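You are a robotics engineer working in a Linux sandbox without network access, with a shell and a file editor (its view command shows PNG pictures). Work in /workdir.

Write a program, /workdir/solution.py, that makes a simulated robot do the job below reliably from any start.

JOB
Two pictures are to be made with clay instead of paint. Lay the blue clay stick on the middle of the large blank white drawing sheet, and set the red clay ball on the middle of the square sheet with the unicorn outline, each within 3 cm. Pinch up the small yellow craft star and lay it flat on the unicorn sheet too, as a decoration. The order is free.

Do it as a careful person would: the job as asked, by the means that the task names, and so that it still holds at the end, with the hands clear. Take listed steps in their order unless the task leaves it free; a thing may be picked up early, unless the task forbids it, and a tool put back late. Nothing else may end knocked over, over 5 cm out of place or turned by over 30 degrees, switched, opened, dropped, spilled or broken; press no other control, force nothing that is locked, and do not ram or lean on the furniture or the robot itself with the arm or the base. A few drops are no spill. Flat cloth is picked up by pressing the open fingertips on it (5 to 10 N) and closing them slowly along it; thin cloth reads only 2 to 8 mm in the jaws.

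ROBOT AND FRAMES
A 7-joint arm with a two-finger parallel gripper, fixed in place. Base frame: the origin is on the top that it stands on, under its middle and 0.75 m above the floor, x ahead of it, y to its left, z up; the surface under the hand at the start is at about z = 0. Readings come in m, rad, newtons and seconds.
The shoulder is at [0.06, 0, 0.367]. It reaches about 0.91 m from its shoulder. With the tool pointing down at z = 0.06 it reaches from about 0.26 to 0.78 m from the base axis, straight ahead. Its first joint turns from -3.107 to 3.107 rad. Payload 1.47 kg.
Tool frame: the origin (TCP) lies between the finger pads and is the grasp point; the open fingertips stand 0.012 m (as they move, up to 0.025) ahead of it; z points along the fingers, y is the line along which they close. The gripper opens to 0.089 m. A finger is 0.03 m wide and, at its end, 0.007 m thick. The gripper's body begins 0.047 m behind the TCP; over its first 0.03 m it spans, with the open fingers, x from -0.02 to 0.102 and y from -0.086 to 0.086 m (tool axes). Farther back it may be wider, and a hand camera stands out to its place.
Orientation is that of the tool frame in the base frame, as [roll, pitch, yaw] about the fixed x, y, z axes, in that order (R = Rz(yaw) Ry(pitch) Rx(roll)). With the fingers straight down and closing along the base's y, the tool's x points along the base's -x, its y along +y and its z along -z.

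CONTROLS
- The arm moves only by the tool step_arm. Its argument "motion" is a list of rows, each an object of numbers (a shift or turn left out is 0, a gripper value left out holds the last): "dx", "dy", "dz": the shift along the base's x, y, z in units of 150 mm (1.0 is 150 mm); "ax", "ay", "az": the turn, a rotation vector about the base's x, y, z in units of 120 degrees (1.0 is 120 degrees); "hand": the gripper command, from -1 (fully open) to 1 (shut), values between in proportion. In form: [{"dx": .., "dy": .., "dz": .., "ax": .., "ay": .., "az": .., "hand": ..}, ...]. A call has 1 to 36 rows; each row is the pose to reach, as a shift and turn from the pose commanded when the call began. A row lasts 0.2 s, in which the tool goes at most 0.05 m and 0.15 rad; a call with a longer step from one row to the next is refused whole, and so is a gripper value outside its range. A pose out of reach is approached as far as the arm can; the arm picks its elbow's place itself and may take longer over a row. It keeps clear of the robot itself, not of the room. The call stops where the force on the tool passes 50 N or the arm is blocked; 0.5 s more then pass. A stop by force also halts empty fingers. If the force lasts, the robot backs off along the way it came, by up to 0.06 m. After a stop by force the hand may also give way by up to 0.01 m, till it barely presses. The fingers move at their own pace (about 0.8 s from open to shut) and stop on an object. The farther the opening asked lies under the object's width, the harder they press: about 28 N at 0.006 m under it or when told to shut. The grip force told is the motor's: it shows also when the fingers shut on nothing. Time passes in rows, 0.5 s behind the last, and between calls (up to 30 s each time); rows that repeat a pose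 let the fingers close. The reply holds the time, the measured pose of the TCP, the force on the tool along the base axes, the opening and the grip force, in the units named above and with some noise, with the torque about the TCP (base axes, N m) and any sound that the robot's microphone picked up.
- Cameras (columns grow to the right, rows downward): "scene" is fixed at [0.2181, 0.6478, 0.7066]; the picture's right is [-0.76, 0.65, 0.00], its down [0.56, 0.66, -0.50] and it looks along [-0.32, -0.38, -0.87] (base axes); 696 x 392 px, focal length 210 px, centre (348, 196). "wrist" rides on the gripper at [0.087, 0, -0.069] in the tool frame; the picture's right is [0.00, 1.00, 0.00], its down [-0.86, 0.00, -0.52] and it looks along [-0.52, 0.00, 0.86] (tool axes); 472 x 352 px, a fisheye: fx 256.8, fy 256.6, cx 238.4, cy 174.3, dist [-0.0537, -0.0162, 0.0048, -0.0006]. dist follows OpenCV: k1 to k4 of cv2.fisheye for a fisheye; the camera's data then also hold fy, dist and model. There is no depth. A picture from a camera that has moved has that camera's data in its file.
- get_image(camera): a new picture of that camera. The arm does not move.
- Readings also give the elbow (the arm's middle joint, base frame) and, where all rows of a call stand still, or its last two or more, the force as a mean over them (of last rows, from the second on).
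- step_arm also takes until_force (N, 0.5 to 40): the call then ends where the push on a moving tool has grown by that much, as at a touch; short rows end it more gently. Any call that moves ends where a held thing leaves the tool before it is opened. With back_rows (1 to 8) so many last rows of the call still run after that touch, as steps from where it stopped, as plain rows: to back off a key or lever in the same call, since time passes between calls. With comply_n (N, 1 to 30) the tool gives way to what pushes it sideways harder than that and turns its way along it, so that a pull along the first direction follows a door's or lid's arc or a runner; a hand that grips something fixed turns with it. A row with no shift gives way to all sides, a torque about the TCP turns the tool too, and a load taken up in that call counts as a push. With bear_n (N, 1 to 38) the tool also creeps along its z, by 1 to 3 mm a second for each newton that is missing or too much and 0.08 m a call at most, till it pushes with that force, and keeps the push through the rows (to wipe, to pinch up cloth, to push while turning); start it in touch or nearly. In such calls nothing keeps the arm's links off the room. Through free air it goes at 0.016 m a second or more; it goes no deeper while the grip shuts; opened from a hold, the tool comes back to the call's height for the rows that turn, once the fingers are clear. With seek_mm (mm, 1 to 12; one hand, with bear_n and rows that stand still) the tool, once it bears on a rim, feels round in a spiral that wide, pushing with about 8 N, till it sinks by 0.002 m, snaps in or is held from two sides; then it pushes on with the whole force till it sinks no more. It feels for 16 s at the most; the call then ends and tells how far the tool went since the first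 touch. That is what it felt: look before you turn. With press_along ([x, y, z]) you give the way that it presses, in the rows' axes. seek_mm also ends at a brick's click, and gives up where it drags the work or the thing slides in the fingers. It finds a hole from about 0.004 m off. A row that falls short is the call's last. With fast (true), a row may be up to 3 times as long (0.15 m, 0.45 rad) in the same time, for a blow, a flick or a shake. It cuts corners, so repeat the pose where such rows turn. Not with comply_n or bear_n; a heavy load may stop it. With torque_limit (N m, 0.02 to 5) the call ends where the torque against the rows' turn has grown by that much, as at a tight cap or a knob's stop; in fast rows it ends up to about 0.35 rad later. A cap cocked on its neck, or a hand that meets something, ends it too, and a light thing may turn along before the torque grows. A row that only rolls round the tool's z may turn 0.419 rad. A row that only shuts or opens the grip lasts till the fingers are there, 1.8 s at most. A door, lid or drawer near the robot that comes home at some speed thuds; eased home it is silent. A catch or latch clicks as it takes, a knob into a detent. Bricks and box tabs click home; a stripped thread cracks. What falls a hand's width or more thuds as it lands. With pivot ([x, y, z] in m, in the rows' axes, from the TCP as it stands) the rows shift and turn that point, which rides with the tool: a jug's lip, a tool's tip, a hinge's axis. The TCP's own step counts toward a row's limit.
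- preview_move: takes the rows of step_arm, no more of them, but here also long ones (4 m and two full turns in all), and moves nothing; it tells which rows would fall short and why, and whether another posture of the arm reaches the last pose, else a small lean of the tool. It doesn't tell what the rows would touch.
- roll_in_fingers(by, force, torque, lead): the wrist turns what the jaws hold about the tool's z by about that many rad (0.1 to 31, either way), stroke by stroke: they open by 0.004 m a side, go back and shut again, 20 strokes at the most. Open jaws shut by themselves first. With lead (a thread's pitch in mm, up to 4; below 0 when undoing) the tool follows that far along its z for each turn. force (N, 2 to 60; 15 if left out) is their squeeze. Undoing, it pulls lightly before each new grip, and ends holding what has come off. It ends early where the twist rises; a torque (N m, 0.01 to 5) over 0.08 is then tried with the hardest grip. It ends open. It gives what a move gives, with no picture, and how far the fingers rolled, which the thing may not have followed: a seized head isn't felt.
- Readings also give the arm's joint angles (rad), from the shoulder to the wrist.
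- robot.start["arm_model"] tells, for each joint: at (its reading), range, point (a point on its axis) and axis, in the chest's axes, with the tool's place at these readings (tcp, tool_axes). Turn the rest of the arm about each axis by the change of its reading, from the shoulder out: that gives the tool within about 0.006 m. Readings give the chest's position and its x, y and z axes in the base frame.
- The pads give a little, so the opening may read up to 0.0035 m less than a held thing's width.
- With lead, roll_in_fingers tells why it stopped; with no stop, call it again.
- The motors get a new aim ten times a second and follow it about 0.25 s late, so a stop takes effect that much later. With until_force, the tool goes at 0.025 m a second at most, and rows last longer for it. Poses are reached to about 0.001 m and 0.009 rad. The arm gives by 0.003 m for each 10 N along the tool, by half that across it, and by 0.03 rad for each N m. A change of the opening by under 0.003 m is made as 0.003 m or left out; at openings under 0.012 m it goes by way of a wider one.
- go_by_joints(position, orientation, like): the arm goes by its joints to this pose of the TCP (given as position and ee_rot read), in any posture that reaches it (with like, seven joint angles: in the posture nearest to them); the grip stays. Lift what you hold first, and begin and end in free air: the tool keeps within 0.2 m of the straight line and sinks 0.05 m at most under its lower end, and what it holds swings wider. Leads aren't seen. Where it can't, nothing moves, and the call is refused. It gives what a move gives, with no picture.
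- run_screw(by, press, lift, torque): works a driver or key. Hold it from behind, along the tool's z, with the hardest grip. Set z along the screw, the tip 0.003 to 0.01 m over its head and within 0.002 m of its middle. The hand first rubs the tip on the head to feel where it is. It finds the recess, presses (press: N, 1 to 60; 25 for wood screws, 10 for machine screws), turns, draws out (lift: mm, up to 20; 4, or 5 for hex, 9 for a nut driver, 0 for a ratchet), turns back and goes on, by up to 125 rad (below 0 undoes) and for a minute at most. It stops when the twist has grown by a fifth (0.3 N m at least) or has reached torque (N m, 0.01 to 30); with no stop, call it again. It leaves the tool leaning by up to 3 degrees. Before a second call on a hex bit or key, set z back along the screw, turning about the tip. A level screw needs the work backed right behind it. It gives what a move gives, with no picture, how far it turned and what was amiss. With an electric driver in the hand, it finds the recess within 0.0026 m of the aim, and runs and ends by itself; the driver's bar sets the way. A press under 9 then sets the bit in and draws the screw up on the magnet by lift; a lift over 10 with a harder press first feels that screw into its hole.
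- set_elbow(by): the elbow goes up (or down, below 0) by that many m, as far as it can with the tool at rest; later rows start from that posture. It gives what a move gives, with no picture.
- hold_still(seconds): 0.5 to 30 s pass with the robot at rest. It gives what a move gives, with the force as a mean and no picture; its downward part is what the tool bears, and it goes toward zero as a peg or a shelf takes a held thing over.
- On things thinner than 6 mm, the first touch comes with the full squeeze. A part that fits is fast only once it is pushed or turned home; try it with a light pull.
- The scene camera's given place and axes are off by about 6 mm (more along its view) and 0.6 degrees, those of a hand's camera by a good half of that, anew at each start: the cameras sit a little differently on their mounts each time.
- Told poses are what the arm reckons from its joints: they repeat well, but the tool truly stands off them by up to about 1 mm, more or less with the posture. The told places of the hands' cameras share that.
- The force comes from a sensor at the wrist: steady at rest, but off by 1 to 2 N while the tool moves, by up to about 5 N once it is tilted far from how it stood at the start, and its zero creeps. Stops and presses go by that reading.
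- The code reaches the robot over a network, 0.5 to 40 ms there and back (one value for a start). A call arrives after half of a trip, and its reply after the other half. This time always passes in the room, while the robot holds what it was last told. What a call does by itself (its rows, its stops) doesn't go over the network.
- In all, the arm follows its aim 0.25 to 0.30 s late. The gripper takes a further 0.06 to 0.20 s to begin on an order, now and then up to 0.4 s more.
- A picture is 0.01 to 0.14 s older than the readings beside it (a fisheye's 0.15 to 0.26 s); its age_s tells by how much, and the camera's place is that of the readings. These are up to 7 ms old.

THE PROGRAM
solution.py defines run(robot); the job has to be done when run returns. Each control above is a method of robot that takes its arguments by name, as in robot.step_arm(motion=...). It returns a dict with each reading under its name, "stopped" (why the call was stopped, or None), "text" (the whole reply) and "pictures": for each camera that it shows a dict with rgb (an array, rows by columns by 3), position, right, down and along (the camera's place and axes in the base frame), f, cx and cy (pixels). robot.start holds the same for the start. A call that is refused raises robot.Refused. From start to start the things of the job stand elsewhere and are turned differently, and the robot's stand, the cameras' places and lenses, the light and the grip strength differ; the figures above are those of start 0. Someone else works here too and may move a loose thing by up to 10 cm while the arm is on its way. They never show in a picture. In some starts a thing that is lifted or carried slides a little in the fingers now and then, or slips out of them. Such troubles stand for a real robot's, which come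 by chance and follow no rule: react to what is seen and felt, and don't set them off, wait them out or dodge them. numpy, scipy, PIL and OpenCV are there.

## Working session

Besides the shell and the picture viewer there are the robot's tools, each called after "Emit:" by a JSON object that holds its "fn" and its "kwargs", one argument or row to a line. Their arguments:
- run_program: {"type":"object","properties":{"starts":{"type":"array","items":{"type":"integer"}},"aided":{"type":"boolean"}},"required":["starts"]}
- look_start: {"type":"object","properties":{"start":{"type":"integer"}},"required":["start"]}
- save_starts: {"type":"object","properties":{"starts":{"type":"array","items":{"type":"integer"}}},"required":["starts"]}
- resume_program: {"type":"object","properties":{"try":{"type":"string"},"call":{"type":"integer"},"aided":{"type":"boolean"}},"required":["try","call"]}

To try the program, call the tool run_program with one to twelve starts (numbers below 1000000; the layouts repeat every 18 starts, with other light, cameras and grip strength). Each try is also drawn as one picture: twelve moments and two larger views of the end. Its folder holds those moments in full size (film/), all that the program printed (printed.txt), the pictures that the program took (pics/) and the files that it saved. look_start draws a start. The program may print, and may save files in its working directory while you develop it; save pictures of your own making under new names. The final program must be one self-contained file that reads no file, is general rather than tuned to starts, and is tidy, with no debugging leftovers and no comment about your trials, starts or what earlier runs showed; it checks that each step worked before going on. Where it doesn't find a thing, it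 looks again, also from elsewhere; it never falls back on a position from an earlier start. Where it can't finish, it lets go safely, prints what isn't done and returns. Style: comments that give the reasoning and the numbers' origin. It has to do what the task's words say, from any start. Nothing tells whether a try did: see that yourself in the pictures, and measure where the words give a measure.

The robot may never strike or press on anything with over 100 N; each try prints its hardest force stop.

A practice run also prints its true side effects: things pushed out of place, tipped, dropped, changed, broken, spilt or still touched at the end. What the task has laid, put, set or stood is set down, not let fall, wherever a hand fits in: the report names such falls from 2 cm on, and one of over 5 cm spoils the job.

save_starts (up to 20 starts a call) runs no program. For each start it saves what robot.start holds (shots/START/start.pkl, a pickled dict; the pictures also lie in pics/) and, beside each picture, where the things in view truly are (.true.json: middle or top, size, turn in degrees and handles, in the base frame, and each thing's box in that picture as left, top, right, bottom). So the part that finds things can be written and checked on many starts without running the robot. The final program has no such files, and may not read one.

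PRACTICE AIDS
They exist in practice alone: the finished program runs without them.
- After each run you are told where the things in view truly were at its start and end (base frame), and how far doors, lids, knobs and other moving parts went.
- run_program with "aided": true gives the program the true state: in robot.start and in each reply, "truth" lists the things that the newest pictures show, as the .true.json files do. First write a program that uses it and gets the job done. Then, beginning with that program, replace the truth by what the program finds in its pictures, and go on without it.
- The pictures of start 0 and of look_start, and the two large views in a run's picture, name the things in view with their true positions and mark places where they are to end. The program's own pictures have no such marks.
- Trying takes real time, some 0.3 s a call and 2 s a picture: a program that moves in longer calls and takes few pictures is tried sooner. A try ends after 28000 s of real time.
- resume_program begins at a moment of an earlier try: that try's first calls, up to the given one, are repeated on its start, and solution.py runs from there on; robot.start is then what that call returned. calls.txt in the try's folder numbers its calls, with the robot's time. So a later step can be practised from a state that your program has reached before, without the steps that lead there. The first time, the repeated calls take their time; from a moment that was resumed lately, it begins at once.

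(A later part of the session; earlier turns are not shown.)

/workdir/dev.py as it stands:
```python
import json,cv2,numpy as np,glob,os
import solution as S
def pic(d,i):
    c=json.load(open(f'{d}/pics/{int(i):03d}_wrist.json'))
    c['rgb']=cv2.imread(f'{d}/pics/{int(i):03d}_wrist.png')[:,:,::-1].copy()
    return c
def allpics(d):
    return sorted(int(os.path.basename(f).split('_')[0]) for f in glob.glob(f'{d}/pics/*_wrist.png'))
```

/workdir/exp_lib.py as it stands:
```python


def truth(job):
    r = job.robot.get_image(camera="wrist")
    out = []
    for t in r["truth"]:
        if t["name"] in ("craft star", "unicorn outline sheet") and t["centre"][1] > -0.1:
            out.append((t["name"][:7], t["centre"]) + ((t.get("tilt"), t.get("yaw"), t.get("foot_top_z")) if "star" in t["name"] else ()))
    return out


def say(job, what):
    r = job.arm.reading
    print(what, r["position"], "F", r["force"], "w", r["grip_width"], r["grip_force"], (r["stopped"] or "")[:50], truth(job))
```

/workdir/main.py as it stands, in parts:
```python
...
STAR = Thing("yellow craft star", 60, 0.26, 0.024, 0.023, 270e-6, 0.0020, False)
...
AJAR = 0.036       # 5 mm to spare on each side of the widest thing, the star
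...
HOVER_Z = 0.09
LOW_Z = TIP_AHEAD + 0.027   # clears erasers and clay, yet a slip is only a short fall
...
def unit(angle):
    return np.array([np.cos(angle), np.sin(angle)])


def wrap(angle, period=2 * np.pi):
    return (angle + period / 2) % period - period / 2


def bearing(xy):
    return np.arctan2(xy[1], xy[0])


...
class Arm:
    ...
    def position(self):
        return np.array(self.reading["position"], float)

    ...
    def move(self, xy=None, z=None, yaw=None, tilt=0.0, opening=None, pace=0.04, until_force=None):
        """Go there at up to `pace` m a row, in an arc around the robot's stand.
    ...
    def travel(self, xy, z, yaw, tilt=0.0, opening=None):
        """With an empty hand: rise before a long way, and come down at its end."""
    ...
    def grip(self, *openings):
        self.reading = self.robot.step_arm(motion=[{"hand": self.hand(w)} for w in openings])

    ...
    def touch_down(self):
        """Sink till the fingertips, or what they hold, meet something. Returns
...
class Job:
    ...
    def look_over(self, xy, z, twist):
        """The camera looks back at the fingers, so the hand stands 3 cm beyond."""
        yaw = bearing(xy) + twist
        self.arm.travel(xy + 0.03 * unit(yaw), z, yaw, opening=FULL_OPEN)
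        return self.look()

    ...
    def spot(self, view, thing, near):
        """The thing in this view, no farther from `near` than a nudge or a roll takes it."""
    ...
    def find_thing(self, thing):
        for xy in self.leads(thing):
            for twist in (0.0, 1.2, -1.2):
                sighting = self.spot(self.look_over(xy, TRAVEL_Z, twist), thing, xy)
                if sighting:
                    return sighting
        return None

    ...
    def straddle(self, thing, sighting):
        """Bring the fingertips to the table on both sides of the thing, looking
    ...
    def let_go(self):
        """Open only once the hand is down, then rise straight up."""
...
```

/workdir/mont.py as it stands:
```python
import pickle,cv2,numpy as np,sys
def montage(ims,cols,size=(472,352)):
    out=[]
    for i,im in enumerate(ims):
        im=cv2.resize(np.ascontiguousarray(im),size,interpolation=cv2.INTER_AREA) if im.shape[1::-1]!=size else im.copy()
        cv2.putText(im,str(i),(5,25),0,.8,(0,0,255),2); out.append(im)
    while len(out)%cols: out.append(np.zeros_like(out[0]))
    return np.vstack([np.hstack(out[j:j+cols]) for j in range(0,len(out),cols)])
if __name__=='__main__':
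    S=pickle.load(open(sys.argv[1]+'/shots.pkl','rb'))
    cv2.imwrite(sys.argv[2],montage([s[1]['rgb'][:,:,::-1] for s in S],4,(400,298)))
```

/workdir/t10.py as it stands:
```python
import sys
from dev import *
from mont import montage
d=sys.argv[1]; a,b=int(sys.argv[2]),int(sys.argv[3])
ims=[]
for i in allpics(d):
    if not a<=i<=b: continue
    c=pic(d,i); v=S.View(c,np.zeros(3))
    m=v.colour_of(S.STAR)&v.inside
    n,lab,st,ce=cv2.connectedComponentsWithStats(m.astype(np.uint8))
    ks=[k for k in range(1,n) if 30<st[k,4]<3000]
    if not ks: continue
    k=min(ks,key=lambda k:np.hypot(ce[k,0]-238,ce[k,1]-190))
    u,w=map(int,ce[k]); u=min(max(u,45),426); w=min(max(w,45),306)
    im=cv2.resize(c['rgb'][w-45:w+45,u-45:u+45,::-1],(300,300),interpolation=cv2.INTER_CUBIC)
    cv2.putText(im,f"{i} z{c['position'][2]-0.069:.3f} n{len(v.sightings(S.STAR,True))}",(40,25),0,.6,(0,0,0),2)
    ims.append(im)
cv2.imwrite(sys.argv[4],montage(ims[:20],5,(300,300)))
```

```bash
cd /workdir && cut -c1-330 runs/013_start7/printed.txt | head -14
```

```text
begin [0.3705, 0.3166, 0.0898] F [-0.1, 0.1, 0.0] w 0.036 0.1  [('unicorn', [0.332, 0.346, 0.0]), ('craft s', [0.369, 0.312, 0.003], 0, 11.0, [0.0, 0.006])]
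(0.47, 0.17) [(np.float64(0.0263), np.float64(0.0264), 0.2), (np.float64(0.026), np.float64(0.0264), 0.2), (np.float64(0.0257), np.float64(0.0254), 0.7), (np.float64(0.0254), np.float64(0.0254), 0.7), (np.float64(0.0251), np.float64(0.0254), 0.6), (np.float64(0.0248), np.float64(0.0253), 2.9), (np.float64(0.0244), np.float64(0.0
(0.31, 0.37) [(np.float64(0.0273), np.float64(0.0273), 0.3), (np.float64(0.027), np.float64(0.0273), 0.4), (np.float64(0.0267), np.float64(0.0263), 0.6), (np.float64(0.0264), np.float64(0.0263), 0.6), (np.float64(0.0261), np.float64(0.0263), 0.5), (np.float64(0.0258), np.float64(0.0262), 2.9), (np.float64(0.0254), np.float64(0.0
(0.335, 0.29) [(np.float64(0.0273), np.float64(0.0273), 0.1), (np.float64(0.027), np.float64(0.0273), 0.0), (np.float64(0.0267), np.float64(0.0264), 0.5), (np.float64(0.0264), np.float64(0.0264), 0.4), (np.float64(0.0261), np.float64(0.0264), 0.4), (np.float64(0.0258), np.float64(0.0263), 2.8), (np.float64(0.0254), np.float64(0.
--- rise 0.0007 down [0.3725, 0.3182, 0.0258] F [-0.5, 0.1, 0.9] w 0.036 0.0 stopped in row 9: the force on the tool changed by [('unicorn', [0.333, 0.349, 0.0]), ('craft s', [0.371, 0.315, 0.003], 0, 11.0, [0.0, 0.006])]
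grip 0.032 [0.3718, 0.3174, 0.0268] F [-0.4, 0.2, 0.0] w 0.0316 0.0  [('unicorn', [0.333, 0.348, 0.0]), ('craft s', [0.37, 0.314, 0.003], 0, 11.0, [0.0, 0.006])]
grip 0.028 [0.3718, 0.3174, 0.0268] F [-0.4, 0.3, 0.0] w 0.0275 0.1  [('unicorn', [0.333, 0.348, 0.0]), ('craft s', [0.37, 0.314, 0.003], 0, 11.0, [0.0, 0.006])]
grip 0.023 [0.3723, 0.317, 0.0266] F [-0.5, 0.3, 0.8] w 0.0241 2.0  [('unicorn', [0.333, 0.347, 0.0]), ('craft s', [0.371, 0.313, 0.003], 3, 10.0, [0.0, 0.007])]
up [0.3722, 0.317, 0.0344] F [-0.6, 0.3, -0.3] w 0.0241 1.5  [('unicorn', [0.333, 0.347, 0.0]), ('craft s', [0.371, 0.313, 0.012], 3, 10.0, [0.008, 0.015])]
--- rise 0.0005 down [0.3725, 0.3156, 0.026] F [-0.4, 0.3, 0.6] w 0.0364 0.0 stopped in row 9: the force on the tool changed by [('unicorn', [0.333, 0.347, 0.0]), ('craft s', [0.371, 0.313, 0.003], 0, 9.0, [0.0, 0.006])]
grip 0.032 [0.3725, 0.3157, 0.0263] F [-0.5, 0.5, 1.0] w 0.0316 0.3  [('unicorn', [0.335, 0.346, 0.0]), ('craft s', [0.372, 0.311, 0.003], 0, 9.0, [0.0, 0.006])]
grip 0.028 [0.3725, 0.3157, 0.0265] F [-0.6, 0.3, 0.8] w 0.0275 0.4  [('unicorn', [0.335, 0.346, 0.0]), ('craft s', [0.372, 0.311, 0.003], 0, 9.0, [0.0, 0.006])]
grip 0.023 [0.3727, 0.3154, 0.0264] F [-0.4, 0.1, 0.7] w 0.0241 2.3  [('unicorn', [0.335, 0.346, 0.0]), ('craft s', [0.372, 0.312, 0.003], 0, 9.0, [0.0, 0.006])]
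up [0.3724, 0.3153, 0.0349] F [-0.5, 0.3, 0.0] w 0.0228 0.1  [('unicorn', [0.335, 0.346, 0.0]), ('craft s', [0.371, 0.312, 0.003], 0, 10.0, [0.0, 0.006])]
```

```bash
cd /workdir && cat > exp_a.py <<'E'


VARIANTS = {
    "step_firm": [(0.032,), (0.028,), (0.0235,), (0.0205,)],
    "one_call": [(0.032, 0.028, 0.0215)],
    "direct": [(0.029, 0.020)],
}


def run(robot):
    job = Job(robot); arm = job.arm
    job.last_seen[STAR] = np.array([0.369, 0.312])
    places = [(0.36, 0.29), (0.35, 0.26), (0.345, 0.24), (0.34, 0.225), (0.36, 0.24), (0.385, 0.25), (0.40, 0.29), (0.42, 0.33), (0.45, 0.35), (0.40, 0.35), (0.37, 0.31), (0.35, 0.25)]
    k = 0
    for n in range(14):
        name = ("step_firm", "one_call")[n % 2]
        s = job.spot(job.look_over(job.last_seen[STAR], 0.10, 0.0), STAR, job.last_seen[STAR])
        s = s and job.straddle(STAR, s)
        if s is None:
            print("no straddle", truth(job)); continue
        z0 = arm.position[2]
        log = []
        for call in VARIANTS[name]:
            arm.grip(*call)
            log.append((arm.reading["grip_width"], arm.reading["grip_force"], arm.reading["force"][2]))
        ok = arm.reading["grip_force"] > 1.5
        if ok:
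            arm.move(z=LOW_Z, pace=0.01)
            ok = arm.reading["grip_force"] > 1
        t = truth(job)
        if ok:
            goal = np.array(places[k % len(places)]); k += 1
            arm.move(goal, LOW_Z, pace=0.02)
            ok = arm.reading["grip_force"] > 1
            job.last_seen[STAR] = arm.position[:2]
        print(name, "OK " if ok else "FAIL", z0, log, arm.reading["grip_force"], t)
        if ok:
            job.let_go()
        else:
            arm.move(z=arm.position[2] + 0.001); arm.grip(AJAR); arm.move(z=HOVER_Z)
E
cat main.py exp_lib.py exp_a.py | grep -v 'print("DEBUG' > solution.py
```

```text
(no output)
```

Emit:
{"fn": "resume_program", "kwargs": {
  "try": "runs/010_start7",
  "call": 62,
  "aided": true
}}

```text
start 7: the program ran to its end; ended at 166 s after 81 calls; force stops 0; side effects: star yellow doesn't lie flat; picture: runs/014_start7/film.png
truly, at the start (base frame, m): clay stick middle [0.247, 0.502, 0.005]; drawing sheet middle [0.064, 0.616, 0.0], its own corners [[0.112, 0.44, 0.0], [0.245, 0.602, 0.0], [0.016, 0.791, 0.0], [-0.117, 0.629, 0.0]], 100% lying open; clay ball middle [0.473, 0.276, 0.008]; unicorn outline sheet middle [0.332, 0.346, 0.0], its own corners [[0.184, 0.339, 0.001], [0.34, 0.198, 0.0], [0.481, 0.354, 0.0], [0.325, 0.495, 0.0]], 100% lying open; craft star middle [0.543, 0.045, 0.003], turned -25.0 degrees; pale paper sheet middle [0.105, 0.268, 0.0], its own corners [[0.07, 0.09, 0.001], [0.262, 0.175, 0.001], [0.141, 0.447, 0.0], [-0.051, 0.361, 0.0]], 100% lying open; paper sheet middle [0.111, 0.237, 0.0], its own corners [[0.079, 0.058, 0.0], [0.269, 0.147, 0.0], [0.143, 0.416, 0.0], [-0.047, 0.328, 0.0]], 100% lying open; paper sheet middle [0.009, 0.251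, 0.001], its own corners [[0.023, 0.07, 0.0], [0.185, 0.204, 0.001], [-0.005, 0.431, 0.008], [-0.167, 0.298, 0.001]], 100% lying open; paper sheet middle [0.041, 0.181, 0.001], its own corners [[-0.088, 0.053, 0.0], [0.119, 0.017, 0.0], [0.17, 0.31, 0.001], [-0.037, 0.345, 0.001]], 100% lying open
truly, at the end (base frame, m): clay stick middle [0.063, 0.619, 0.005]; drawing sheet middle [0.064, 0.616, 0.0], its own corners [[0.112, 0.44, 0.0], [0.245, 0.603, 0.0], [0.016, 0.791, 0.0], [-0.118, 0.629, 0.0]], 100% lying open; clay ball middle [0.473, 0.276, 0.008]; unicorn outline sheet middle [0.341, 0.339, 0.0], its own corners [[0.193, 0.334, 0.0], [0.346, 0.191, 0.0], [0.489, 0.345, 0.0], [0.335, 0.488, 0.0]], 100% lying open; craft star middle [0.374, 0.321, 0.009], turned 75.0 degrees; pale paper sheet middle [0.105, 0.268, 0.0], its own corners [[0.07, 0.09, 0.001], [0.262, 0.175, 0.001], [0.141, 0.447, 0.0], [-0.051, 0.361, 0.0]], 100% lying open; paper sheet middle [0.111, 0.237, 0.0], its own corners [[0.079, 0.058, 0.0], [0.269, 0.147, 0.0], [0.143, 0.416, 0.0], [-0.047, 0.328, 0.0]], 100% lying open; paper sheet middle [0.041, 0.181, 0.001], its own corners [[-0.088, 0.053, 0.0], [0.119, 0.017, 0.0], [0.17, 0.31, 0.001], [-0.037, 0.345, 0.001]], 100% lying open; eraser middle [0.622, 0.014, 0.006], turned -45.0 degrees; paper sheet middle [0.009, 0.251, 0.001], its own corners [[0.023, 0.07, 0.0], [0.185, 0.204, 0.001], [-0.005, 0.431, 0.008], [-0.167, 0.298, 0.001]], 100% lying open
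truly, parts that move: pencil tin lid turns from 0 (shut) to 115 (open) degrees: -0 at the start, -0 to -0 on the way, -0 at the end
step_firm FAIL 0.0258 [(0.0323, 0.6, 1.0), (0.0279, 0.4, 1.1), (0.0241, 2.2, 3.1), (0.0201, 0.1, 4.6)] 0.1 [('unicorn', [0.335, 0.344, 0.0]), ('craft s', [0.372, 0.312, 0.003], 0, 11.0, [0.0, 0.006])]
one_call FAIL 0.0259 [(0.0201, 0.0, 4.1)] 0.0 [('unicorn', [0.339, 0.342, 0.0]), ('craft s', [0.372, 0.312, 0.003], 0, 18.0, [0.0, 0.006])]
step_firm FAIL 0.0256 [(0.032, 0.5, 0.9), (0.0279, 0.6, 1.0), (0.0235, 0.0, 0.9), (0.0204, 0.1, 0.5)] 0.1 [('unicorn', [0.341, 0.339, 0.0]), ('craft s', [0.373, 0.321, 0.01], 104, 73.0, [-0.008, 0.027])]
no straddle [('unicorn', [0.341, 0.339, 0.0]), ('craft s', [0.374, 0.321, 0.009], 107, 75.0, [-0.008, 0.027])]
no straddle [('unicorn', [0.341, 0.339, 0.0]), ('craft s', [0.374, 0.321, 0.009], 107, 75.0, [-0.008, 0.027])]
no straddle [('unicorn', [0.341, 0.339, 0.0]), ('craft s', [0.374, 0.321, 0.009], 107, 75.0, [-0.008, 0.027])]
no straddle [('unicorn', [0.341, 0.339, 0.0]), ('craft s', [0.374, 0.321, 0.009], 107, 75.0, [-0.008, 0.027])]
no straddle [('unicorn', [0.341, 0.339, 0.0]), ('craft s', [0.374, 0.321, 0.009], 107, 75.0, [-0.008, 0.027])]
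no straddle [('unicorn', [0.341, 0.339, 0.0]), ('craft s', [0.374, 0.321, 0.009], 107, 75.0, [-0.008, 0.027])]
no straddle [('unicorn', [0.341, 0.339, 0.0]), ('craft s', [0.374, 0.321, 0.009], 107, 75.0, [-0.008, 0.027])]
no straddle [('unicorn', [0.341, 0.339, 0.0]), ('craft s', [0.374, 0.321, 0.009], 107, 75.0, [-0.008, 0.027])]
no straddle [('unicorn', [0.341, 0.339, 0.0]), ('craft s', [0.374, 0.321, 0.009], 107, 75.0, [-0.008, 0.027])]
no straddle [('unicorn', [0.341, 0.339, 0.0]), ('craft s', [0.374, 0.321, 0.009], 107, 75.0, [-0.008, 0.027])]
no straddle [('unicorn', [0.341, 0.339, 0.0]), ('craft s', [0.374, 0.321, 0.009], 107, 75.0, [-0.008, 0.027])]
```

```bash
cd /workdir && cut -c1-300 $(ls -d runs/* | tail -1)/printed.txt
```

```text
step_firm FAIL 0.0258 [(0.0323, 0.6, 1.0), (0.0279, 0.4, 1.1), (0.0241, 2.2, 3.1), (0.0201, 0.1, 4.6)] 0.1 [('unicorn', [0.335, 0.344, 0.0]), ('craft s', [0.372, 0.312, 0.003], 0, 11.0, [0.0, 0.006])]
one_call FAIL 0.0259 [(0.0201, 0.0, 4.1)] 0.0 [('unicorn', [0.339, 0.342, 0.0]), ('craft s', [0.372, 0.312, 0.003], 0, 18.0, [0.0, 0.006])]
step_firm FAIL 0.0256 [(0.032, 0.5, 0.9), (0.0279, 0.6, 1.0), (0.0235, 0.0, 0.9), (0.0204, 0.1, 0.5)] 0.1 [('unicorn', [0.341, 0.339, 0.0]), ('craft s', [0.373, 0.321, 0.01], 104, 73.0, [-0.008, 0.027])]
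no straddle [('unicorn', [0.341, 0.339, 0.0]), ('craft s', [0.374, 0.321, 0.009], 107, 75.0, [-0.008, 0.027])]
no straddle [('unicorn', [0.341, 0.339, 0.0]), ('craft s', [0.374, 0.321, 0.009], 107, 75.0, [-0.008, 0.027])]
no straddle [('unicorn', [0.341, 0.339, 0.0]), ('craft s', [0.374, 0.321, 0.009], 107, 75.0, [-0.008, 0.027])]
no straddle [('unicorn', [0.341, 0.339, 0.0]), ('craft s', [0.374, 0.321, 0.009], 107, 75.0, [-0.008, 0.027])]
no straddle [('unicorn', [0.341, 0.339, 0.0]), ('craft s', [0.374, 0.321, 0.009], 107, 75.0, [-0.008, 0.027])]
no straddle [('unicorn', [0.341, 0.339, 0.0]), ('craft s', [0.374, 0.321, 0.009], 107, 75.0, [-0.008, 0.027])]
no straddle [('unicorn', [0.341, 0.339, 0.0]), ('craft s', [0.374, 0.321, 0.009], 107, 75.0, [-0.008, 0.027])]
no straddle [('unicorn', [0.341, 0.339, 0.0]), ('craft s', [0.374, 0.321, 0.009], 107, 75.0, [-0.008, 0.027])]
no straddle [('unicorn', [0.341, 0.339, 0.0]), ('craft s', [0.374, 0.321, 0.009], 107, 75.0, [-0.008, 0.027])]
no straddle [('unicorn', [0.341, 0.339, 0.0]), ('craft s', [0.374, 0.321, 0.009], 107, 75.0, [-0.008, 0.027])]
no straddle [('unicorn', [0.341, 0.339, 0.0]), ('craft s', [0.374, 0.321, 0.009], 107, 75.0, [-0.008, 0.027])]
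```

```bash
cd /workdir && python3 t10.py runs/014_start7 0 200 viz/a.png; sed -n 42,60p runs/010_start6/calls.txt | tr '\n' ';'; cat > exp_a.py <<'E'


def run(robot):
    job = Job(robot); arm = job.arm
    say(job, "begin")
    job.last_seen[STAR] = np.array([0.353, 0.014])
    s = job.straddle(STAR, job.find_thing(STAR))
    say(job, "down")
    for w in (0.032, 0.028, 0.023):
        arm.grip(w)
        say(job, f"grip {w}")
    arm.move(z=LOW_Z, pace=0.01)
    say(job, "up")
    goal = np.array([0.2979, 0.2625])
    arm.move(goal, LOW_Z, bearing(goal) + wrap(arm.aim[3] - bearing(arm.aim)), pace=0.015)
    say(job, "carried")
    arm.move(z=HOVER_Z)
    say(job, "end")
E
cat main.py exp_lib.py exp_a.py | grep -v 'print("DEBUG' > solution.py
```

```text
42 65.0 s get_image;43 70.7 s step_arm;44 70.7 s get_image;45 74.9 s step_arm;46 74.9 s get_image;47 79.1 s step_arm;48 79.1 s get_image;49 80.5 s step_arm;50 80.5 s get_image;51 81.9 s step_arm;52 81.9 s get_image;53 82.8 s step_arm;54 85.2 s step_arm;55 85.3 s get_image;56 86.6 s step_arm;57 88.4 s step_arm;58 90.4 s step_arm;59 91.5 s step_arm;60 92.8 s step_arm;
```

View /workdir/viz/a.png

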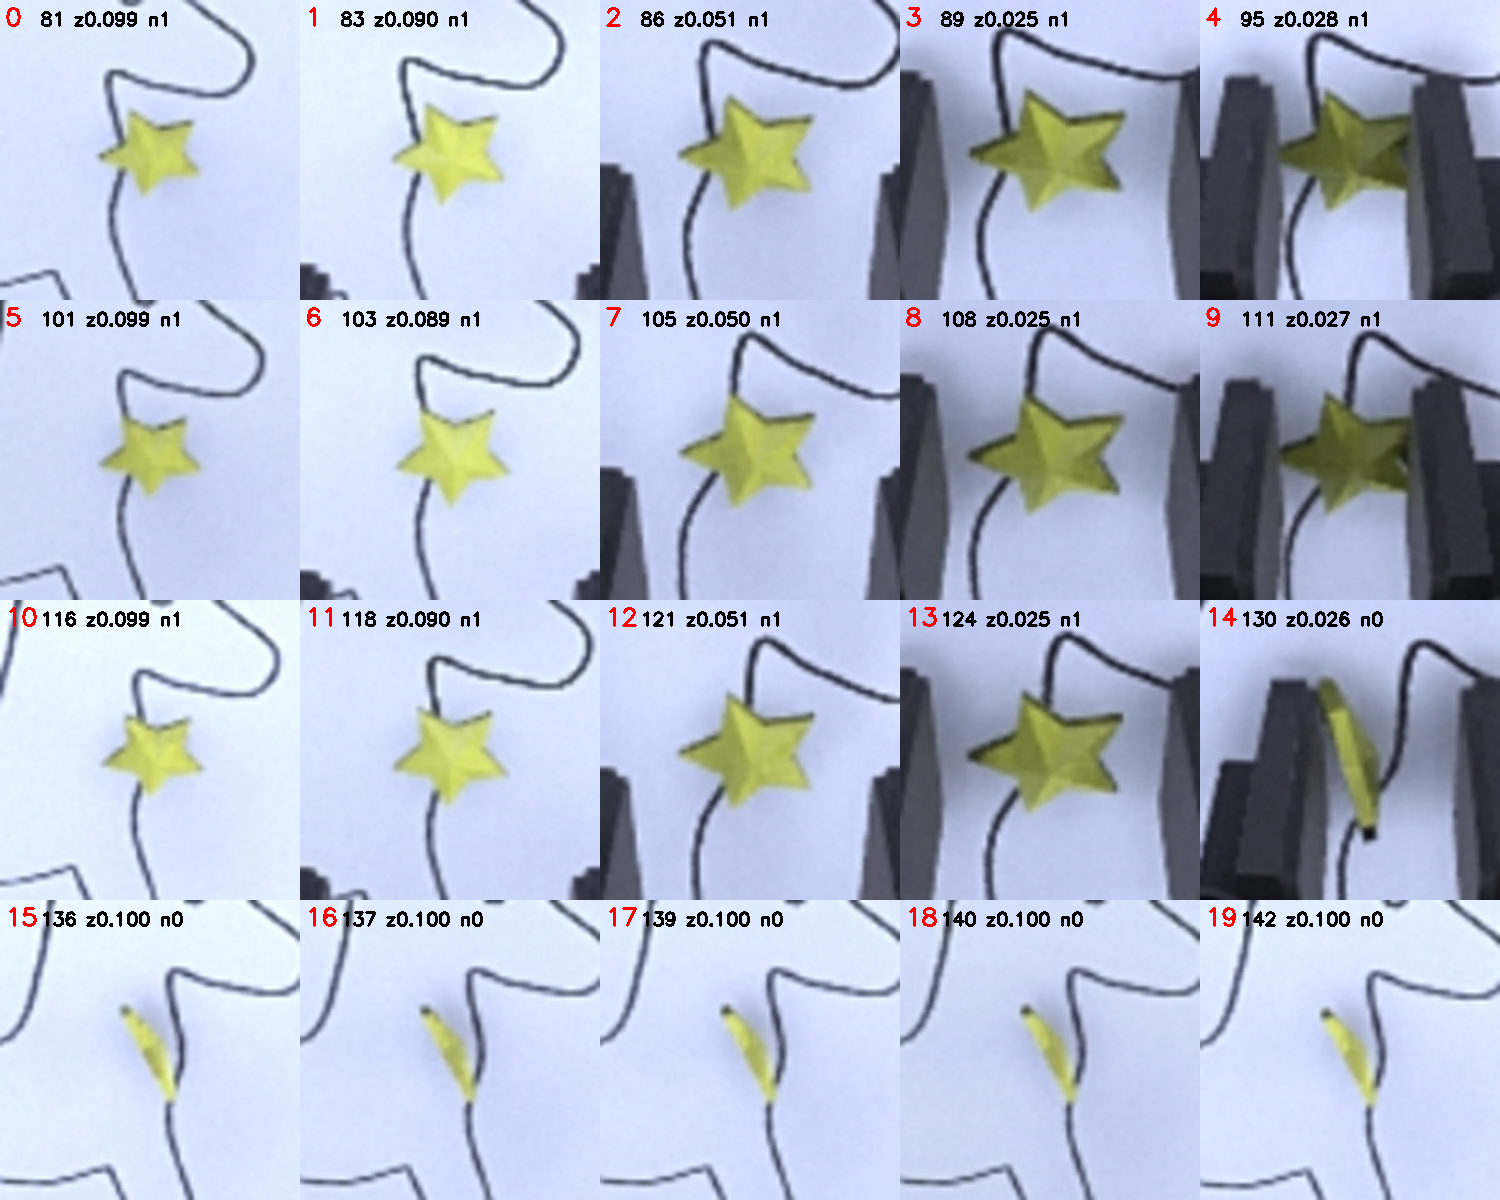

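Emit:
{"fn": "resume_program", "kwargs": {
  "try": "runs/010_start6",
  "call": 44,
  "aided": true
}}

```text
start 6: the program ran to its end; ended at 95 s after 23 calls; force stops 0; side effects: star yellow is still touched; picture: runs/015_start6/film.png
truly, at the start (base frame, m): clay stick middle [0.212, 0.467, 0.005]; drawing sheet middle [0.028, 0.58, 0.0], its own corners [[0.076, 0.405, 0.0], [0.21, 0.567, 0.0], [-0.019, 0.756, 0.0], [-0.153, 0.594, 0.0]], 100% lying open; clay ball middle [0.438, 0.241, 0.008]; unicorn outline sheet middle [0.297, 0.311, 0.0], its own corners [[0.149, 0.303, 0.001], [0.305, 0.163, 0.0], [0.445, 0.319, 0.0], [0.289, 0.46, 0.0]], 100% lying open; craft star middle [0.353, 0.014, 0.003], turned -156.0 degrees; pale paper sheet middle [0.07, 0.233, 0.0], its own corners [[0.034, 0.055, 0.001], [0.226, 0.14, 0.001], [0.105, 0.411, 0.0], [-0.086, 0.326, 0.0]], 100% lying open; paper sheet middle [0.076, 0.202, 0.0], its own corners [[0.043, 0.023, 0.0], [0.233, 0.112, 0.0], [0.108, 0.381, 0.0], [-0.082, 0.292, 0.0]], 100% lying open; paper sheet middle [0.006, 0.146, 0.001], its own corners [[-0.123, 0.017, 0.0], [0.084, -0.018, 0.0], [0.134, 0.274, 0.001], [-0.073, 0.31, 0.001]], 100% lying open; paper sheet middle [-0.026, 0.216, 0.001], its own corners [[-0.013, 0.034, 0.0], [0.149, 0.168, 0.001], [-0.041, 0.395, 0.008], [-0.202, 0.263, 0.001]], 100% lying open; paper sheet middle [-0.088, 0.187, 0.0], its own corners [[-0.082, 0.006, 0.0], [0.085, 0.132, 0.001], [-0.094, 0.369, 0.0], [-0.261, 0.242, 0.0]], 100% lying open
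truly, at the end (base frame, m): clay stick middle [0.026, 0.582, 0.005]; drawing sheet middle [0.028, 0.581, 0.0], its own corners [[0.076, 0.405, 0.0], [0.21, 0.567, 0.0], [-0.019, 0.756, 0.0], [-0.153, 0.594, 0.0]], 100% lying open; clay ball middle [0.438, 0.241, 0.008]; unicorn outline sheet middle [0.297, 0.311, 0.0], its own corners [[0.149, 0.303, 0.001], [0.305, 0.163, 0.0], [0.445, 0.319, 0.0], [0.289, 0.46, 0.0]], 100% lying open; craft star middle [0.294, 0.264, 0.068], turned -117.0 degrees; pale paper sheet middle [0.07, 0.233, 0.0], its own corners [[0.034, 0.055, 0.001], [0.226, 0.14, 0.001], [0.105, 0.411, 0.0], [-0.086, 0.326, 0.0]], 100% lying open; paper sheet middle [0.076, 0.202, 0.0], its own corners [[0.043, 0.023, 0.0], [0.233, 0.112, 0.0], [0.108, 0.381, 0.0], [-0.082, 0.292, 0.0]], 100% lying open; paper sheet middle [0.006, 0.146, 0.001], its own corners [[-0.123, 0.017, 0.0], [0.084, -0.018, 0.0], [0.134, 0.274, 0.001], [-0.073, 0.31, 0.001]], 100% lying open; paper sheet middle [-0.026, 0.216, 0.001], its own corners [[-0.013, 0.034, 0.0], [0.149, 0.168, 0.001], [-0.041, 0.395, 0.008], [-0.202, 0.263, 0.001]], 100% lying open; paper sheet middle [-0.088, 0.187, 0.0], its own corners [[-0.082, 0.006, 0.0], [0.085, 0.132, 0.001], [-0.094, 0.369, 0.0], [-0.261, 0.242, 0.0]], 100% lying open; eraser middle [0.587, -0.021, 0.006], turned -45.0 degrees; pencil tin lid middle [0.432, -0.148, 0.017], turned to -0.0 degrees (shut 0.0, open 115.0); pencil tin middle [0.435, -0.145, 0.008], turned -45.0 degrees
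truly, parts that move: pencil tin lid turns from 0 (shut) to 115 (open) degrees: -0 at the start, -0 to -0 on the way, -0 at the end
begin [0.2984, 0.3457, 0.1498] F [-0.5, 0.3, 0.1] w 0.0886 0.2  [('unicorn', [0.297, 0.311, 0.0]), ('craft s', [0.353, 0.014, 0.003], 0, -156.0, [0.0, 0.006])]
down [0.3556, 0.012, 0.0243] F [-0.1, 0.4, 0.8] w 0.0356 0.2 stopped in row 9: the force on the tool changed by [('unicorn', [0.297, 0.311, 0.0]), ('craft s', [0.353, 0.014, 0.003], 0, -156.0, [0.0, 0.006])]
grip 0.032 [0.3555, 0.0119, 0.0246] F [-0.5, -0.3, 1.2] w 0.0317 0.3  [('unicorn', [0.297, 0.311, 0.0]), ('craft s', [0.353, 0.014, 0.003], 0, -156.0, [0.0, 0.006])]
grip 0.028 [0.3557, 0.0122, 0.0248] F [-0.7, 0.8, 2.6] w 0.0281 0.1  [('unicorn', [0.297, 0.311, 0.0]), ('craft s', [0.353, 0.015, 0.003], 0, -156.0, [0.0, 0.006])]
grip 0.023 [0.3559, 0.0123, 0.025] F [-0.9, 0.2, 3.8] w 0.0245 3.0  [('unicorn', [0.297, 0.311, 0.0]), ('craft s', [0.353, 0.015, 0.003], 0, -156.0, [0.0, 0.006])]
up [0.3555, 0.0121, 0.0522] F [-0.1, 0.5, 0.4] w 0.0245 3.1  [('unicorn', [0.297, 0.311, 0.0]), ('craft s', [0.353, 0.015, 0.03], 0, -156.0, [0.027, 0.033])]
carried [0.2978, 0.263, 0.0522] F [0.0, 0.2, 0.2] w 0.0245 3.6  [('unicorn', [0.297, 0.311, 0.0]), ('craft s', [0.294, 0.264, 0.03], 0, -117.0, [0.027, 0.033])]
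end [0.2974, 0.2628, 0.0898] F [-0.4, 0.3, 0.3] w 0.0245 3.3  [('unicorn', [0.297, 0.311, 0.0]), ('craft s', [0.294, 0.264, 0.068], 0, -117.0, [0.065, 0.07])]
```

```bash
cd /workdir && sed -n 52,62p runs/010_start9/calls.txt | tr '\n' ';'; echo; sed -n 58,70p runs/010_start5/calls.txt | tr '\n' ';'; cat > exp_a.py <<'E'


def slide(job, direction, length, rise):
    arm = job.arm
    s = job.spot(job.look_over(job.last_seen[STAR], 0.10, 0.0), STAR, job.last_seen[STAR])
    yaw = bearing(s.xy) + wrap(direction + np.pi / 2 - bearing(s.xy), np.pi)
    arm.travel(s.xy, 0.045, yaw, opening=AJAR)
    arm.touch_down()
    say(job, "down")
    arm.move(z=arm.position[2] + rise)
    for k in range(2):
        arm.move(arm.aim[:2] + unit(direction) * length / 2, pace=0.005, until_force=2.0)
        say(job, f"slid {rise}")
    job.last_seen[STAR] = arm.position[:2]
    arm.move(z=HOVER_Z)


def run(robot):
    job = Job(robot); arm = job.arm
    say(job, "begin")
    job.last_seen[STAR] = arm.position[:2]
    slide(job, np.radians(100), 0.08, 0.002)
    slide(job, np.radians(20), 0.06, 0.0015)
    slide(job, np.radians(200), 0.06, 0.003)
    slide(job, np.radians(-42), 0.14, 0.002)
    slide(job, np.radians(138), 0.08, 0.002)
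E
cat main.py exp_lib.py exp_a.py | grep -v 'print("DEBUG' > solution.py
```

```text
52 77.2 s step_arm;53 79.5 s step_arm;54 79.5 s get_image;55 81.2 s step_arm;56 82.9 s step_arm;57 84.7 s step_arm;58 85.9 s step_arm;59 87.2 s step_arm;60 87.2 s get_image;61 88.8 s step_arm;62 88.8 s get_image;
58 84.7 s step_arm;59 87.2 s step_arm;60 87.2 s get_image;61 88.9 s step_arm;62 90.7 s step_arm;63 92.5 s step_arm;64 93.7 s step_arm;65 95.0 s step_arm;66 95.1 s get_image;67 96.5 s step_arm;68 96.5 s get_image;69 97.7 s step_arm;70 97.7 s get_image;
```

Emit:
{"fn": "resume_program", "kwargs": {
  "try": "runs/010_start9",
  "call": 59,
  "aided": true
}}

```text
start 9: the program crashed; ended at 104 s after 16 calls; force stops 0; side effects: star yellow doesn't lie flat; picture: runs/016_start9/film.png
truly, at the start (base frame, m): clay stick middle [0.247, 0.431, 0.005]; drawing sheet middle [0.064, 0.545, 0.0], its own corners [[0.111, 0.369, 0.0], [0.245, 0.531, 0.0], [0.016, 0.72, 0.0], [-0.118, 0.558, 0.0]], 100% lying open; clay ball middle [0.473, 0.206, 0.008]; unicorn outline sheet middle [0.332, 0.276, 0.0], its own corners [[0.184, 0.268, 0.001], [0.34, 0.128, 0.0], [0.481, 0.284, 0.0], [0.324, 0.424, 0.0]], 100% lying open; craft star middle [0.364, 0.083, 0.003], turned -127.0 degrees; eraser middle [0.622, -0.056, 0.006], turned -45.0 degrees; pencil tin lid middle [0.468, -0.183, 0.017], turned to -0.0 degrees (shut 0.0, open 115.0); pencil tin middle [0.47, -0.18, 0.008], turned -45.0 degrees; small rolling pin middle [0.369, -0.253, 0.015], turned -42.0 degrees; clay ball middle [0.255, -0.239, 0.012]; rubber stamp middle [0.629, -0.304, 0.039], turned -35.0 degrees; clay ball middle [0.231, -0.26, 0.013]; rainbow outline sheet middle [0.76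, -0.173, 0.0], its own corners [[0.612, -0.168, 0.0], [0.755, -0.321, 0.0], [0.909, -0.178, 0.0], [0.765, -0.025, 0.0]], 100% lying open
truly, at the end (base frame, m): clay stick middle [0.064, 0.547, 0.005]; drawing sheet middle [0.064, 0.545, 0.0], its own corners [[0.112, 0.369, 0.0], [0.245, 0.531, 0.0], [0.016, 0.72, 0.0], [-0.117, 0.558, 0.0]], 100% lying open; clay ball middle [0.473, 0.206, 0.008]; unicorn outline sheet middle [0.327, 0.304, 0.001], its own corners [[0.179, 0.29, 0.0], [0.34, 0.156, 0.0], [0.475, 0.317, 0.0], [0.313, 0.451, 0.0]], 100% lying open; craft star middle [0.338, 0.245, 0.005], turned -118.0 degrees; pale paper sheet middle [0.105, 0.198, 0.0], its own corners [[0.07, 0.019, 0.001], [0.262, 0.105, 0.001], [0.141, 0.376, 0.0], [-0.051, 0.291, 0.0]], 100% lying open; paper sheet middle [0.111, 0.167, 0.0], its own corners [[0.079, -0.012, 0.0], [0.269, 0.076, 0.0], [0.143, 0.346, 0.0], [-0.047, 0.257, 0.0]], 100% lying open; paper sheet middle [0.041, 0.111, 0.001], its own corners [[-0.088, -0.018, 0.0], [0.119, -0.054, 0.0], [0.169, 0.239, 0.001], [-0.037, 0.275, 0.001]], 100% lying open; paper sheet middle [0.009, 0.18, 0.001], its own corners [[0.023, -0.001, 0.0], [0.185, 0.133, 0.001], [-0.006, 0.36, 0.008], [-0.167, 0.228, 0.001]], 100% lying open; eraser middle [0.622, -0.056, 0.006], turned -45.0 degrees; paper sheet middle [-0.053, 0.152, 0.0], its own corners [[-0.047, -0.03, 0.0], [0.121, 0.097, 0.001], [-0.059, 0.334, 0.0], [-0.226, 0.207, 0.0]], 100% lying open
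truly, parts that move: pencil tin lid turns from 0 (shut) to 115 (open) degrees: -0 at the start, -0 to -0 on the way, -0 at the end
begin [0.3633, 0.2329, 0.15] F [-0.2, -0.3, 0.0] w 0.0888 0.1  [('unicorn', [0.332, 0.276, 0.0]), ('craft s', [0.35, 0.173, 0.003], 0, -116.0, [0.0, 0.006])]
down [0.354, 0.1749, 0.0255] F [-0.2, -1.0, 1.8] w 0.0355 0.1 stopped in row 9: the force on the tool changed by [('unicorn', [0.332, 0.276, 0.0]), ('craft s', [0.35, 0.173, 0.003], 0, -116.0, [0.0, 0.006])]
slid 0.002 [0.347, 0.2143, 0.0273] F [-0.2, -0.7, 0.3] w 0.0355 0.0  [('unicorn', [0.332, 0.28, 0.0]), ('craft s', [0.344, 0.205, 0.003], 2, -113.0, [0.0, 0.007])]
slid 0.002 [0.3395, 0.2537, 0.028] F [-0.9, -0.8, 5.0] w 0.0355 0.4  [('unicorn', [0.326, 0.3, 0.0]), ('craft s', [0.336, 0.242, 0.003], 1, -109.0, [0.0, 0.006])]
Traceback (most recent call last):
  File "solution.py", line 823, in run
    slide(job, np.radians(20), 0.06, 0.0015)
    ~~~~~^^^^^^^^^^^^^^^^^^^^^^^^^^^^^^^^^^^
  File "solution.py", line 806, in slide
    yaw = bearing(s.xy) + wrap(direction + np.pi / 2 - bearing(s.xy), np.pi)
                  ^^^^
AttributeError: 'NoneType' object has no attribute 'xy'
```

```bash
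cd /workdir && cut -c1-300 $(ls -d runs/* | tail -1)/printed.txt | head -5
```

```text
begin [0.3633, 0.2329, 0.15] F [-0.2, -0.3, 0.0] w 0.0888 0.1  [('unicorn', [0.332, 0.276, 0.0]), ('craft s', [0.35, 0.173, 0.003], 0, -116.0, [0.0, 0.006])]
down [0.354, 0.1749, 0.0255] F [-0.2, -1.0, 1.8] w 0.0355 0.1 stopped in row 9: the force on the tool changed by [('unicorn', [0.332, 0.276, 0.0]), ('craft s', [0.35, 0.173, 0.003], 0, -116.0, [0.0, 0.006])]
slid 0.002 [0.347, 0.2143, 0.0273] F [-0.2, -0.7, 0.3] w 0.0355 0.0  [('unicorn', [0.332, 0.28, 0.0]), ('craft s', [0.344, 0.205, 0.003], 2, -113.0, [0.0, 0.007])]
slid 0.002 [0.3395, 0.2537, 0.028] F [-0.9, -0.8, 5.0] w 0.0355 0.4  [('unicorn', [0.326, 0.3, 0.0]), ('craft s', [0.336, 0.242, 0.003], 1, -109.0, [0.0, 0.006])]
Traceback (most recent call last):
```

```bash
cd /workdir && sed -n 2,4p runs/013_start7/printed.txt | sed 's/np.float64//g' | cut -c1-400; cat > exp_a.py <<'E'


def pinch(job, name):
    arm = job.arm
    log = []
    def note():
        log.append((arm.reading["grip_width"], arm.reading["grip_force"], arm.reading["force"][2], arm.position[2].item()))
    arm.grip(0.032); arm.grip(0.027); note()
    if name == "press":
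        arm.move(z=arm.position[2] - 0.0018); note()
    arm.grip(0.0232); note()
    return log


def run(robot):
    job = Job(robot); arm = job.arm
    job.last_seen[STAR] = np.array([0.369, 0.312])
    places = [(0.36, 0.29), (0.35, 0.26), (0.345, 0.24), (0.34, 0.225), (0.36, 0.24), (0.385, 0.25), (0.40, 0.29), (0.42, 0.33), (0.45, 0.35), (0.40, 0.35), (0.37, 0.31), (0.35, 0.25)]
    k = 0
    for n in range(16):
        name = ("press", "plain")[n % 2]
        s = job.spot(job.look_over(job.last_seen[STAR], 0.10, 0.0), STAR, job.last_seen[STAR])
        s = s and job.straddle(STAR, s)
        if s is None:
            print("no straddle", truth(job)); break
        log = pinch(job, name)
        stage = "grip"
        ok = arm.reading["grip_force"] > 1
        if ok:
            stage = "lift"
            arm.move(z=0.031, pace=0.003)
            ok = arm.reading["grip_force"] > 1
        if ok:
            stage = "carry"
            arm.move(z=LOW_Z, pace=0.01)
            goal = np.array(places[k % len(places)]); k += 1
            arm.move(goal, LOW_Z, pace=0.015)
            ok = arm.reading["grip_force"] > 1
            job.last_seen[STAR] = arm.position[:2]
        print(name, "OK " if ok else "FAIL " + stage, log, arm.reading["grip_force"], truth(job))
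        if ok:
            job.let_go()
        else:
            arm.move(z=arm.position[2] + 0.001); arm.grip(AJAR); arm.move(z=HOVER_Z)
E
cat main.py exp_lib.py exp_a.py | grep -v 'print("DEBUG' > solution.py
```

```text
(0.47, 0.17) [((0.0263), (0.0264), 0.2), ((0.026), (0.0264), 0.2), ((0.0257), (0.0254), 0.7), ((0.0254), (0.0254), 0.7), ((0.0251), (0.0254), 0.6), ((0.0248), (0.0253), 2.9), ((0.0244), (0.0253), 2.9), ((0.0239), (0.0253), 3.0), ((0.0234), (0.0253), 5.6)]
(0.31, 0.37) [((0.0273), (0.0273), 0.3), ((0.027), (0.0273), 0.4), ((0.0267), (0.0263), 0.6), ((0.0264), (0.0263), 0.6), ((0.0261), (0.0263), 0.5), ((0.0258), (0.0262), 2.9), ((0.0254), (0.0262), 2.8), ((0.0249), (0.0262), 2.8), ((0.0244), (0.0262), 4.6)]
(0.335, 0.29) [((0.0273), (0.0273), 0.1), ((0.027), (0.0273), 0.0), ((0.0267), (0.0264), 0.5), ((0.0264), (0.0264), 0.4), ((0.0261), (0.0264), 0.4), ((0.0258), (0.0263), 2.8), ((0.0254), (0.0263), 2.9), ((0.0249), (0.0263), 2.8), ((0.0244), (0.0263), 5.5)]
```

Emit:
{"fn": "resume_program", "kwargs": {
  "try": "runs/010_start7",
  "call": 62,
  "aided": true
}}

```text
start 7: the program ran to its end; ended at 457 s after 311 calls; force stops 0; side effects: none; picture: runs/017_start7/film.png
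truly, at the start (base frame, m): clay stick middle [0.247, 0.502, 0.005]; drawing sheet middle [0.064, 0.616, 0.0], its own corners [[0.112, 0.44, 0.0], [0.245, 0.602, 0.0], [0.016, 0.791, 0.0], [-0.117, 0.629, 0.0]], 100% lying open; clay ball middle [0.473, 0.276, 0.008]; unicorn outline sheet middle [0.332, 0.346, 0.0], its own corners [[0.184, 0.339, 0.001], [0.34, 0.198, 0.0], [0.481, 0.354, 0.0], [0.325, 0.495, 0.0]], 100% lying open; craft star middle [0.543, 0.045, 0.003], turned -25.0 degrees; pale paper sheet middle [0.105, 0.268, 0.0], its own corners [[0.07, 0.09, 0.001], [0.262, 0.175, 0.001], [0.141, 0.447, 0.0], [-0.051, 0.361, 0.0]], 100% lying open; paper sheet middle [0.111, 0.237, 0.0], its own corners [[0.079, 0.058, 0.0], [0.269, 0.147, 0.0], [0.143, 0.416, 0.0], [-0.047, 0.328, 0.0]], 100% lying open; paper sheet middle [0.009, 0.251, 0.001], its own corners [[0.023, 0.07, 0.0], [0.185, 0.204, 0.001], [-0.005, 0.431, 0.008], [-0.167, 0.298, 0.001]], 100% lying open; paper sheet middle [0.041, 0.181, 0.001], its own corners [[-0.088, 0.053, 0.0], [0.119, 0.017, 0.0], [0.17, 0.31, 0.001], [-0.037, 0.345, 0.001]], 100% lying open
truly, at the end (base frame, m): clay stick middle [0.063, 0.619, 0.005]; drawing sheet middle [0.064, 0.616, 0.0], its own corners [[0.112, 0.44, 0.0], [0.245, 0.603, 0.0], [0.016, 0.791, 0.0], [-0.118, 0.629, 0.0]], 100% lying open; clay ball middle [0.473, 0.276, 0.008]; unicorn outline sheet middle [0.35, 0.33, 0.0], its own corners [[0.202, 0.319, 0.0], [0.36, 0.182, 0.002], [0.498, 0.34, 0.0], [0.34, 0.478, 0.0]], 100% lying open; craft star middle [0.369, 0.306, 0.003], turned 15.0 degrees; pale paper sheet middle [0.105, 0.268, 0.0], its own corners [[0.07, 0.09, 0.001], [0.262, 0.175, 0.001], [0.141, 0.447, 0.0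], [-0.051, 0.361, 0.0]], 100% lying open; paper sheet middle [0.111, 0.237, 0.0], its own corners [[0.079, 0.058, 0.0], [0.269, 0.147, 0.0], [0.143, 0.416, 0.0], [-0.047, 0.328, 0.0]], 100% lying open; paper sheet middle [0.041, 0.181, 0.001], its own corners [[-0.088, 0.053, 0.0], [0.119, 0.017, 0.0], [0.17, 0.31, 0.001], [-0.037, 0.345, 0.001]], 100% lying open; paper sheet middle [0.009, 0.251, 0.001], its own corners [[0.023, 0.07, 0.0], [0.185, 0.204, 0.001], [-0.005, 0.431, 0.008], [-0.167, 0.298, 0.001]], 100% lying open; eraser middle [0.622, 0.014, 0.006], turned -45.0 degrees; pencil tin lid middle [0.467, -0.112, 0.017], turned to -0.0 degrees (shut 0.0, open 115.0); paper sheet middle [-0.053, 0.223, 0.0], its own corners [[-0.047, 0.041, 0.0], [0.121, 0.168, 0.001], [-0.058, 0.405, 0.0], [-0.226, 0.278, 0.0]], 100% lying open; pencil tin middle [0.47, -0.11, 0.008], turned -45.0 degrees
truly, parts that move: pencil tin lid turns from 0 (shut) to 115 (open) degrees: -0 at the start, -0 to -0 on the way, -0 at the end
 5.5, 0.0262), (0.0241, 1.2, 5.3, 0.0264)] 1.0 [('unicorn', [0.339, 0.337, 0.0]), ('craft s', [0.351, 0.256, 0.007], 0, 11.0, [0.004, 0.01])]
plain FAIL lift [(0.0265, 0.4, 1.2, 0.0263), (0.0241, 2.5, 3.3, 0.0262)] 0.0 [('unicorn', [0.34, 0.337, 0.0]), ('craft s', [0.352, 0.254, 0.003], 0, 13.0, [0.0, 0.006])]
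press OK  [(0.0269, 0.1, 1.0, 0.0263), (0.0272, 0.6, 5.3, 0.0262), (0.0241, 2.0, 5.5, 0.0266)] 1.5 [('unicorn', [0.341, 0.336, 0.0]), ('craft s', [0.344, 0.235, 0.028], 0, 14.0, [0.026, 0.031])]
plain FAIL grip [(0.0269, 0.3, 1.2, 0.0263), (0.0235, 0.4, 3.2, 0.0264)] 0.4 [('unicorn', [0.342, 0.334, 0.001]), ('craft s', [0.346, 0.235, 0.006], 20, 15.0, [-0.002, 0.015])]
press OK  [(0.0258, 0.6, 1.3, 0.0263), (0.0265, 1.0, 4.9, 0.0263), (0.0245, 3.6, 5.3, 0.0263)] 2.5 [('unicorn', [0.342, 0.333, 0.0]), ('craft s', [0.34, 0.221, 0.038], 9, 15.0, [0.033, 0.044])]
plain FAIL lift [(0.0265, 0.2, 1.2, 0.0261), (0.0241, 2.3, 3.5, 0.0262)] 0.1 [('unicorn', [0.341, 0.334, 0.0]), ('craft s', [0.338, 0.218, 0.004], 3, 9.0, [0.0, 0.008])]
press OK  [(0.0258, 0.9, 1.3, 0.0263), (0.0265, 1.2, 4.8, 0.0263), (0.0241, 3.2, 5.5, 0.0264)] 2.2 [('unicorn', [0.342, 0.333, 0.0]), ('craft s', [0.359, 0.236, 0.029], 1, 9.0, [0.026, 0.032])]
plain OK  [(0.0265, 0.1, 1.3, 0.0264), (0.0241, 2.2, 3.2, 0.0265)] 2.4 [('unicorn', [0.345, 0.332, 0.0]), ('craft s', [0.385, 0.246, 0.029], 1, 10.0, [0.026, 0.032])]
press OK  [(0.0265, 0.0, 1.1, 0.0264), (0.0269, 0.5, 5.7, 0.0264), (0.0241, 3.1, 4.7, 0.0265)] 2.2 [('unicorn', [0.345, 0.331, 0.0]), ('craft s', [0.398, 0.286, 0.028], 1, 9.0, [0.025, 0.031])]
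plain FAIL carry [(0.0258, 0.3, 1.3, 0.0264), (0.0241, 1.5, 3.1, 0.0264)] 0.9 [('unicorn', [0.344, 0.332, 0.0]), ('craft s', [0.419, 0.326, 0.029], 0, 9.0, [0.026, 0.032])]
press OK  [(0.0269, 0.0, 1.1, 0.0263), (0.0269, 0.9, 4.8, 0.0264), (0.0241, 2.7, 4.5, 0.0265)] 1.4 [('unicorn', [0.344, 0.332, 0.0]), ('craft s', [0.449, 0.346, 0.029], 1, 11.0, [0.026, 0.032])]
plain OK  [(0.0265, 0.5, 1.3, 0.0264), (0.0241, 2.0, 3.0, 0.0263)] 1.7 [('unicorn', [0.348, 0.33, 0.0]), ('craft s', [0.4, 0.346, 0.032], 17, 14.0, [0.024, 0.04])]
press FAIL lift [(0.0269, 0.9, 1.4, 0.0263), (0.0269, 0.7, 5.1, 0.0262), (0.0235, 1.5, 4.8, 0.0263)] 0.1 [('unicorn', [0.348, 0.33, 0.0]), ('craft s', [0.401, 0.345, 0.003], 0, 13.0, [0.0, 0.006])]
plain OK  [(0.0265, 0.4, 1.4, 0.0264), (0.0245, 3.2, 3.1, 0.0264)] 2.9 [('unicorn', [0.349, 0.329, 0.0]), ('craft s', [0.369, 0.306, 0.032], 5, 13.0, [0.028, 0.036])]
```

```bash
cd /workdir && cut -c1-300 $(ls -d runs/* | tail -1)/printed.txt | head -7
```

```text
press OK  [(0.0258, 0.2, 1.3, 0.0263), (0.0258, 0.7, 5.3, 0.0262), (0.0241, 2.5, 4.8, 0.0263)] 1.4 [('unicorn', [0.336, 0.342, 0.0]), ('craft s', [0.359, 0.286, 0.028], 0, 11.0, [0.026, 0.031])]
plain OK  [(0.0269, 0.9, 1.2, 0.0265), (0.0241, 2.2, 3.2, 0.0266)] 2.1 [('unicorn', [0.338, 0.338, 0.0]), ('craft s', [0.35, 0.256, 0.029], 0, 11.0, [0.026, 0.031])]
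press FAIL lift [(0.0258, 0.3, 1.2, 0.0263), (0.0265, 0.7, 5.5, 0.0262), (0.0241, 1.2, 5.3, 0.0264)] 1.0 [('unicorn', [0.339, 0.337, 0.0]), ('craft s', [0.351, 0.256, 0.007], 0, 11.0, [0.004, 0.01])]
plain FAIL lift [(0.0265, 0.4, 1.2, 0.0263), (0.0241, 2.5, 3.3, 0.0262)] 0.0 [('unicorn', [0.34, 0.337, 0.0]), ('craft s', [0.352, 0.254, 0.003], 0, 13.0, [0.0, 0.006])]
press OK  [(0.0269, 0.1, 1.0, 0.0263), (0.0272, 0.6, 5.3, 0.0262), (0.0241, 2.0, 5.5, 0.0266)] 1.5 [('unicorn', [0.341, 0.336, 0.0]), ('craft s', [0.344, 0.235, 0.028], 0, 14.0, [0.026, 0.031])]
plain FAIL grip [(0.0269, 0.3, 1.2, 0.0263), (0.0235, 0.4, 3.2, 0.0264)] 0.4 [('unicorn', [0.342, 0.334, 0.001]), ('craft s', [0.346, 0.235, 0.006], 20, 15.0, [-0.002, 0.015])]
press OK  [(0.0258, 0.6, 1.3, 0.0263), (0.0265, 1.0, 4.9, 0.0263), (0.0245, 3.6, 5.3, 0.0263)] 2.5 [('unicorn', [0.342, 0.333, 0.0]), ('craft s', [0.34, 0.221, 0.038], 9, 15.0, [0.033, 0.044])]
```

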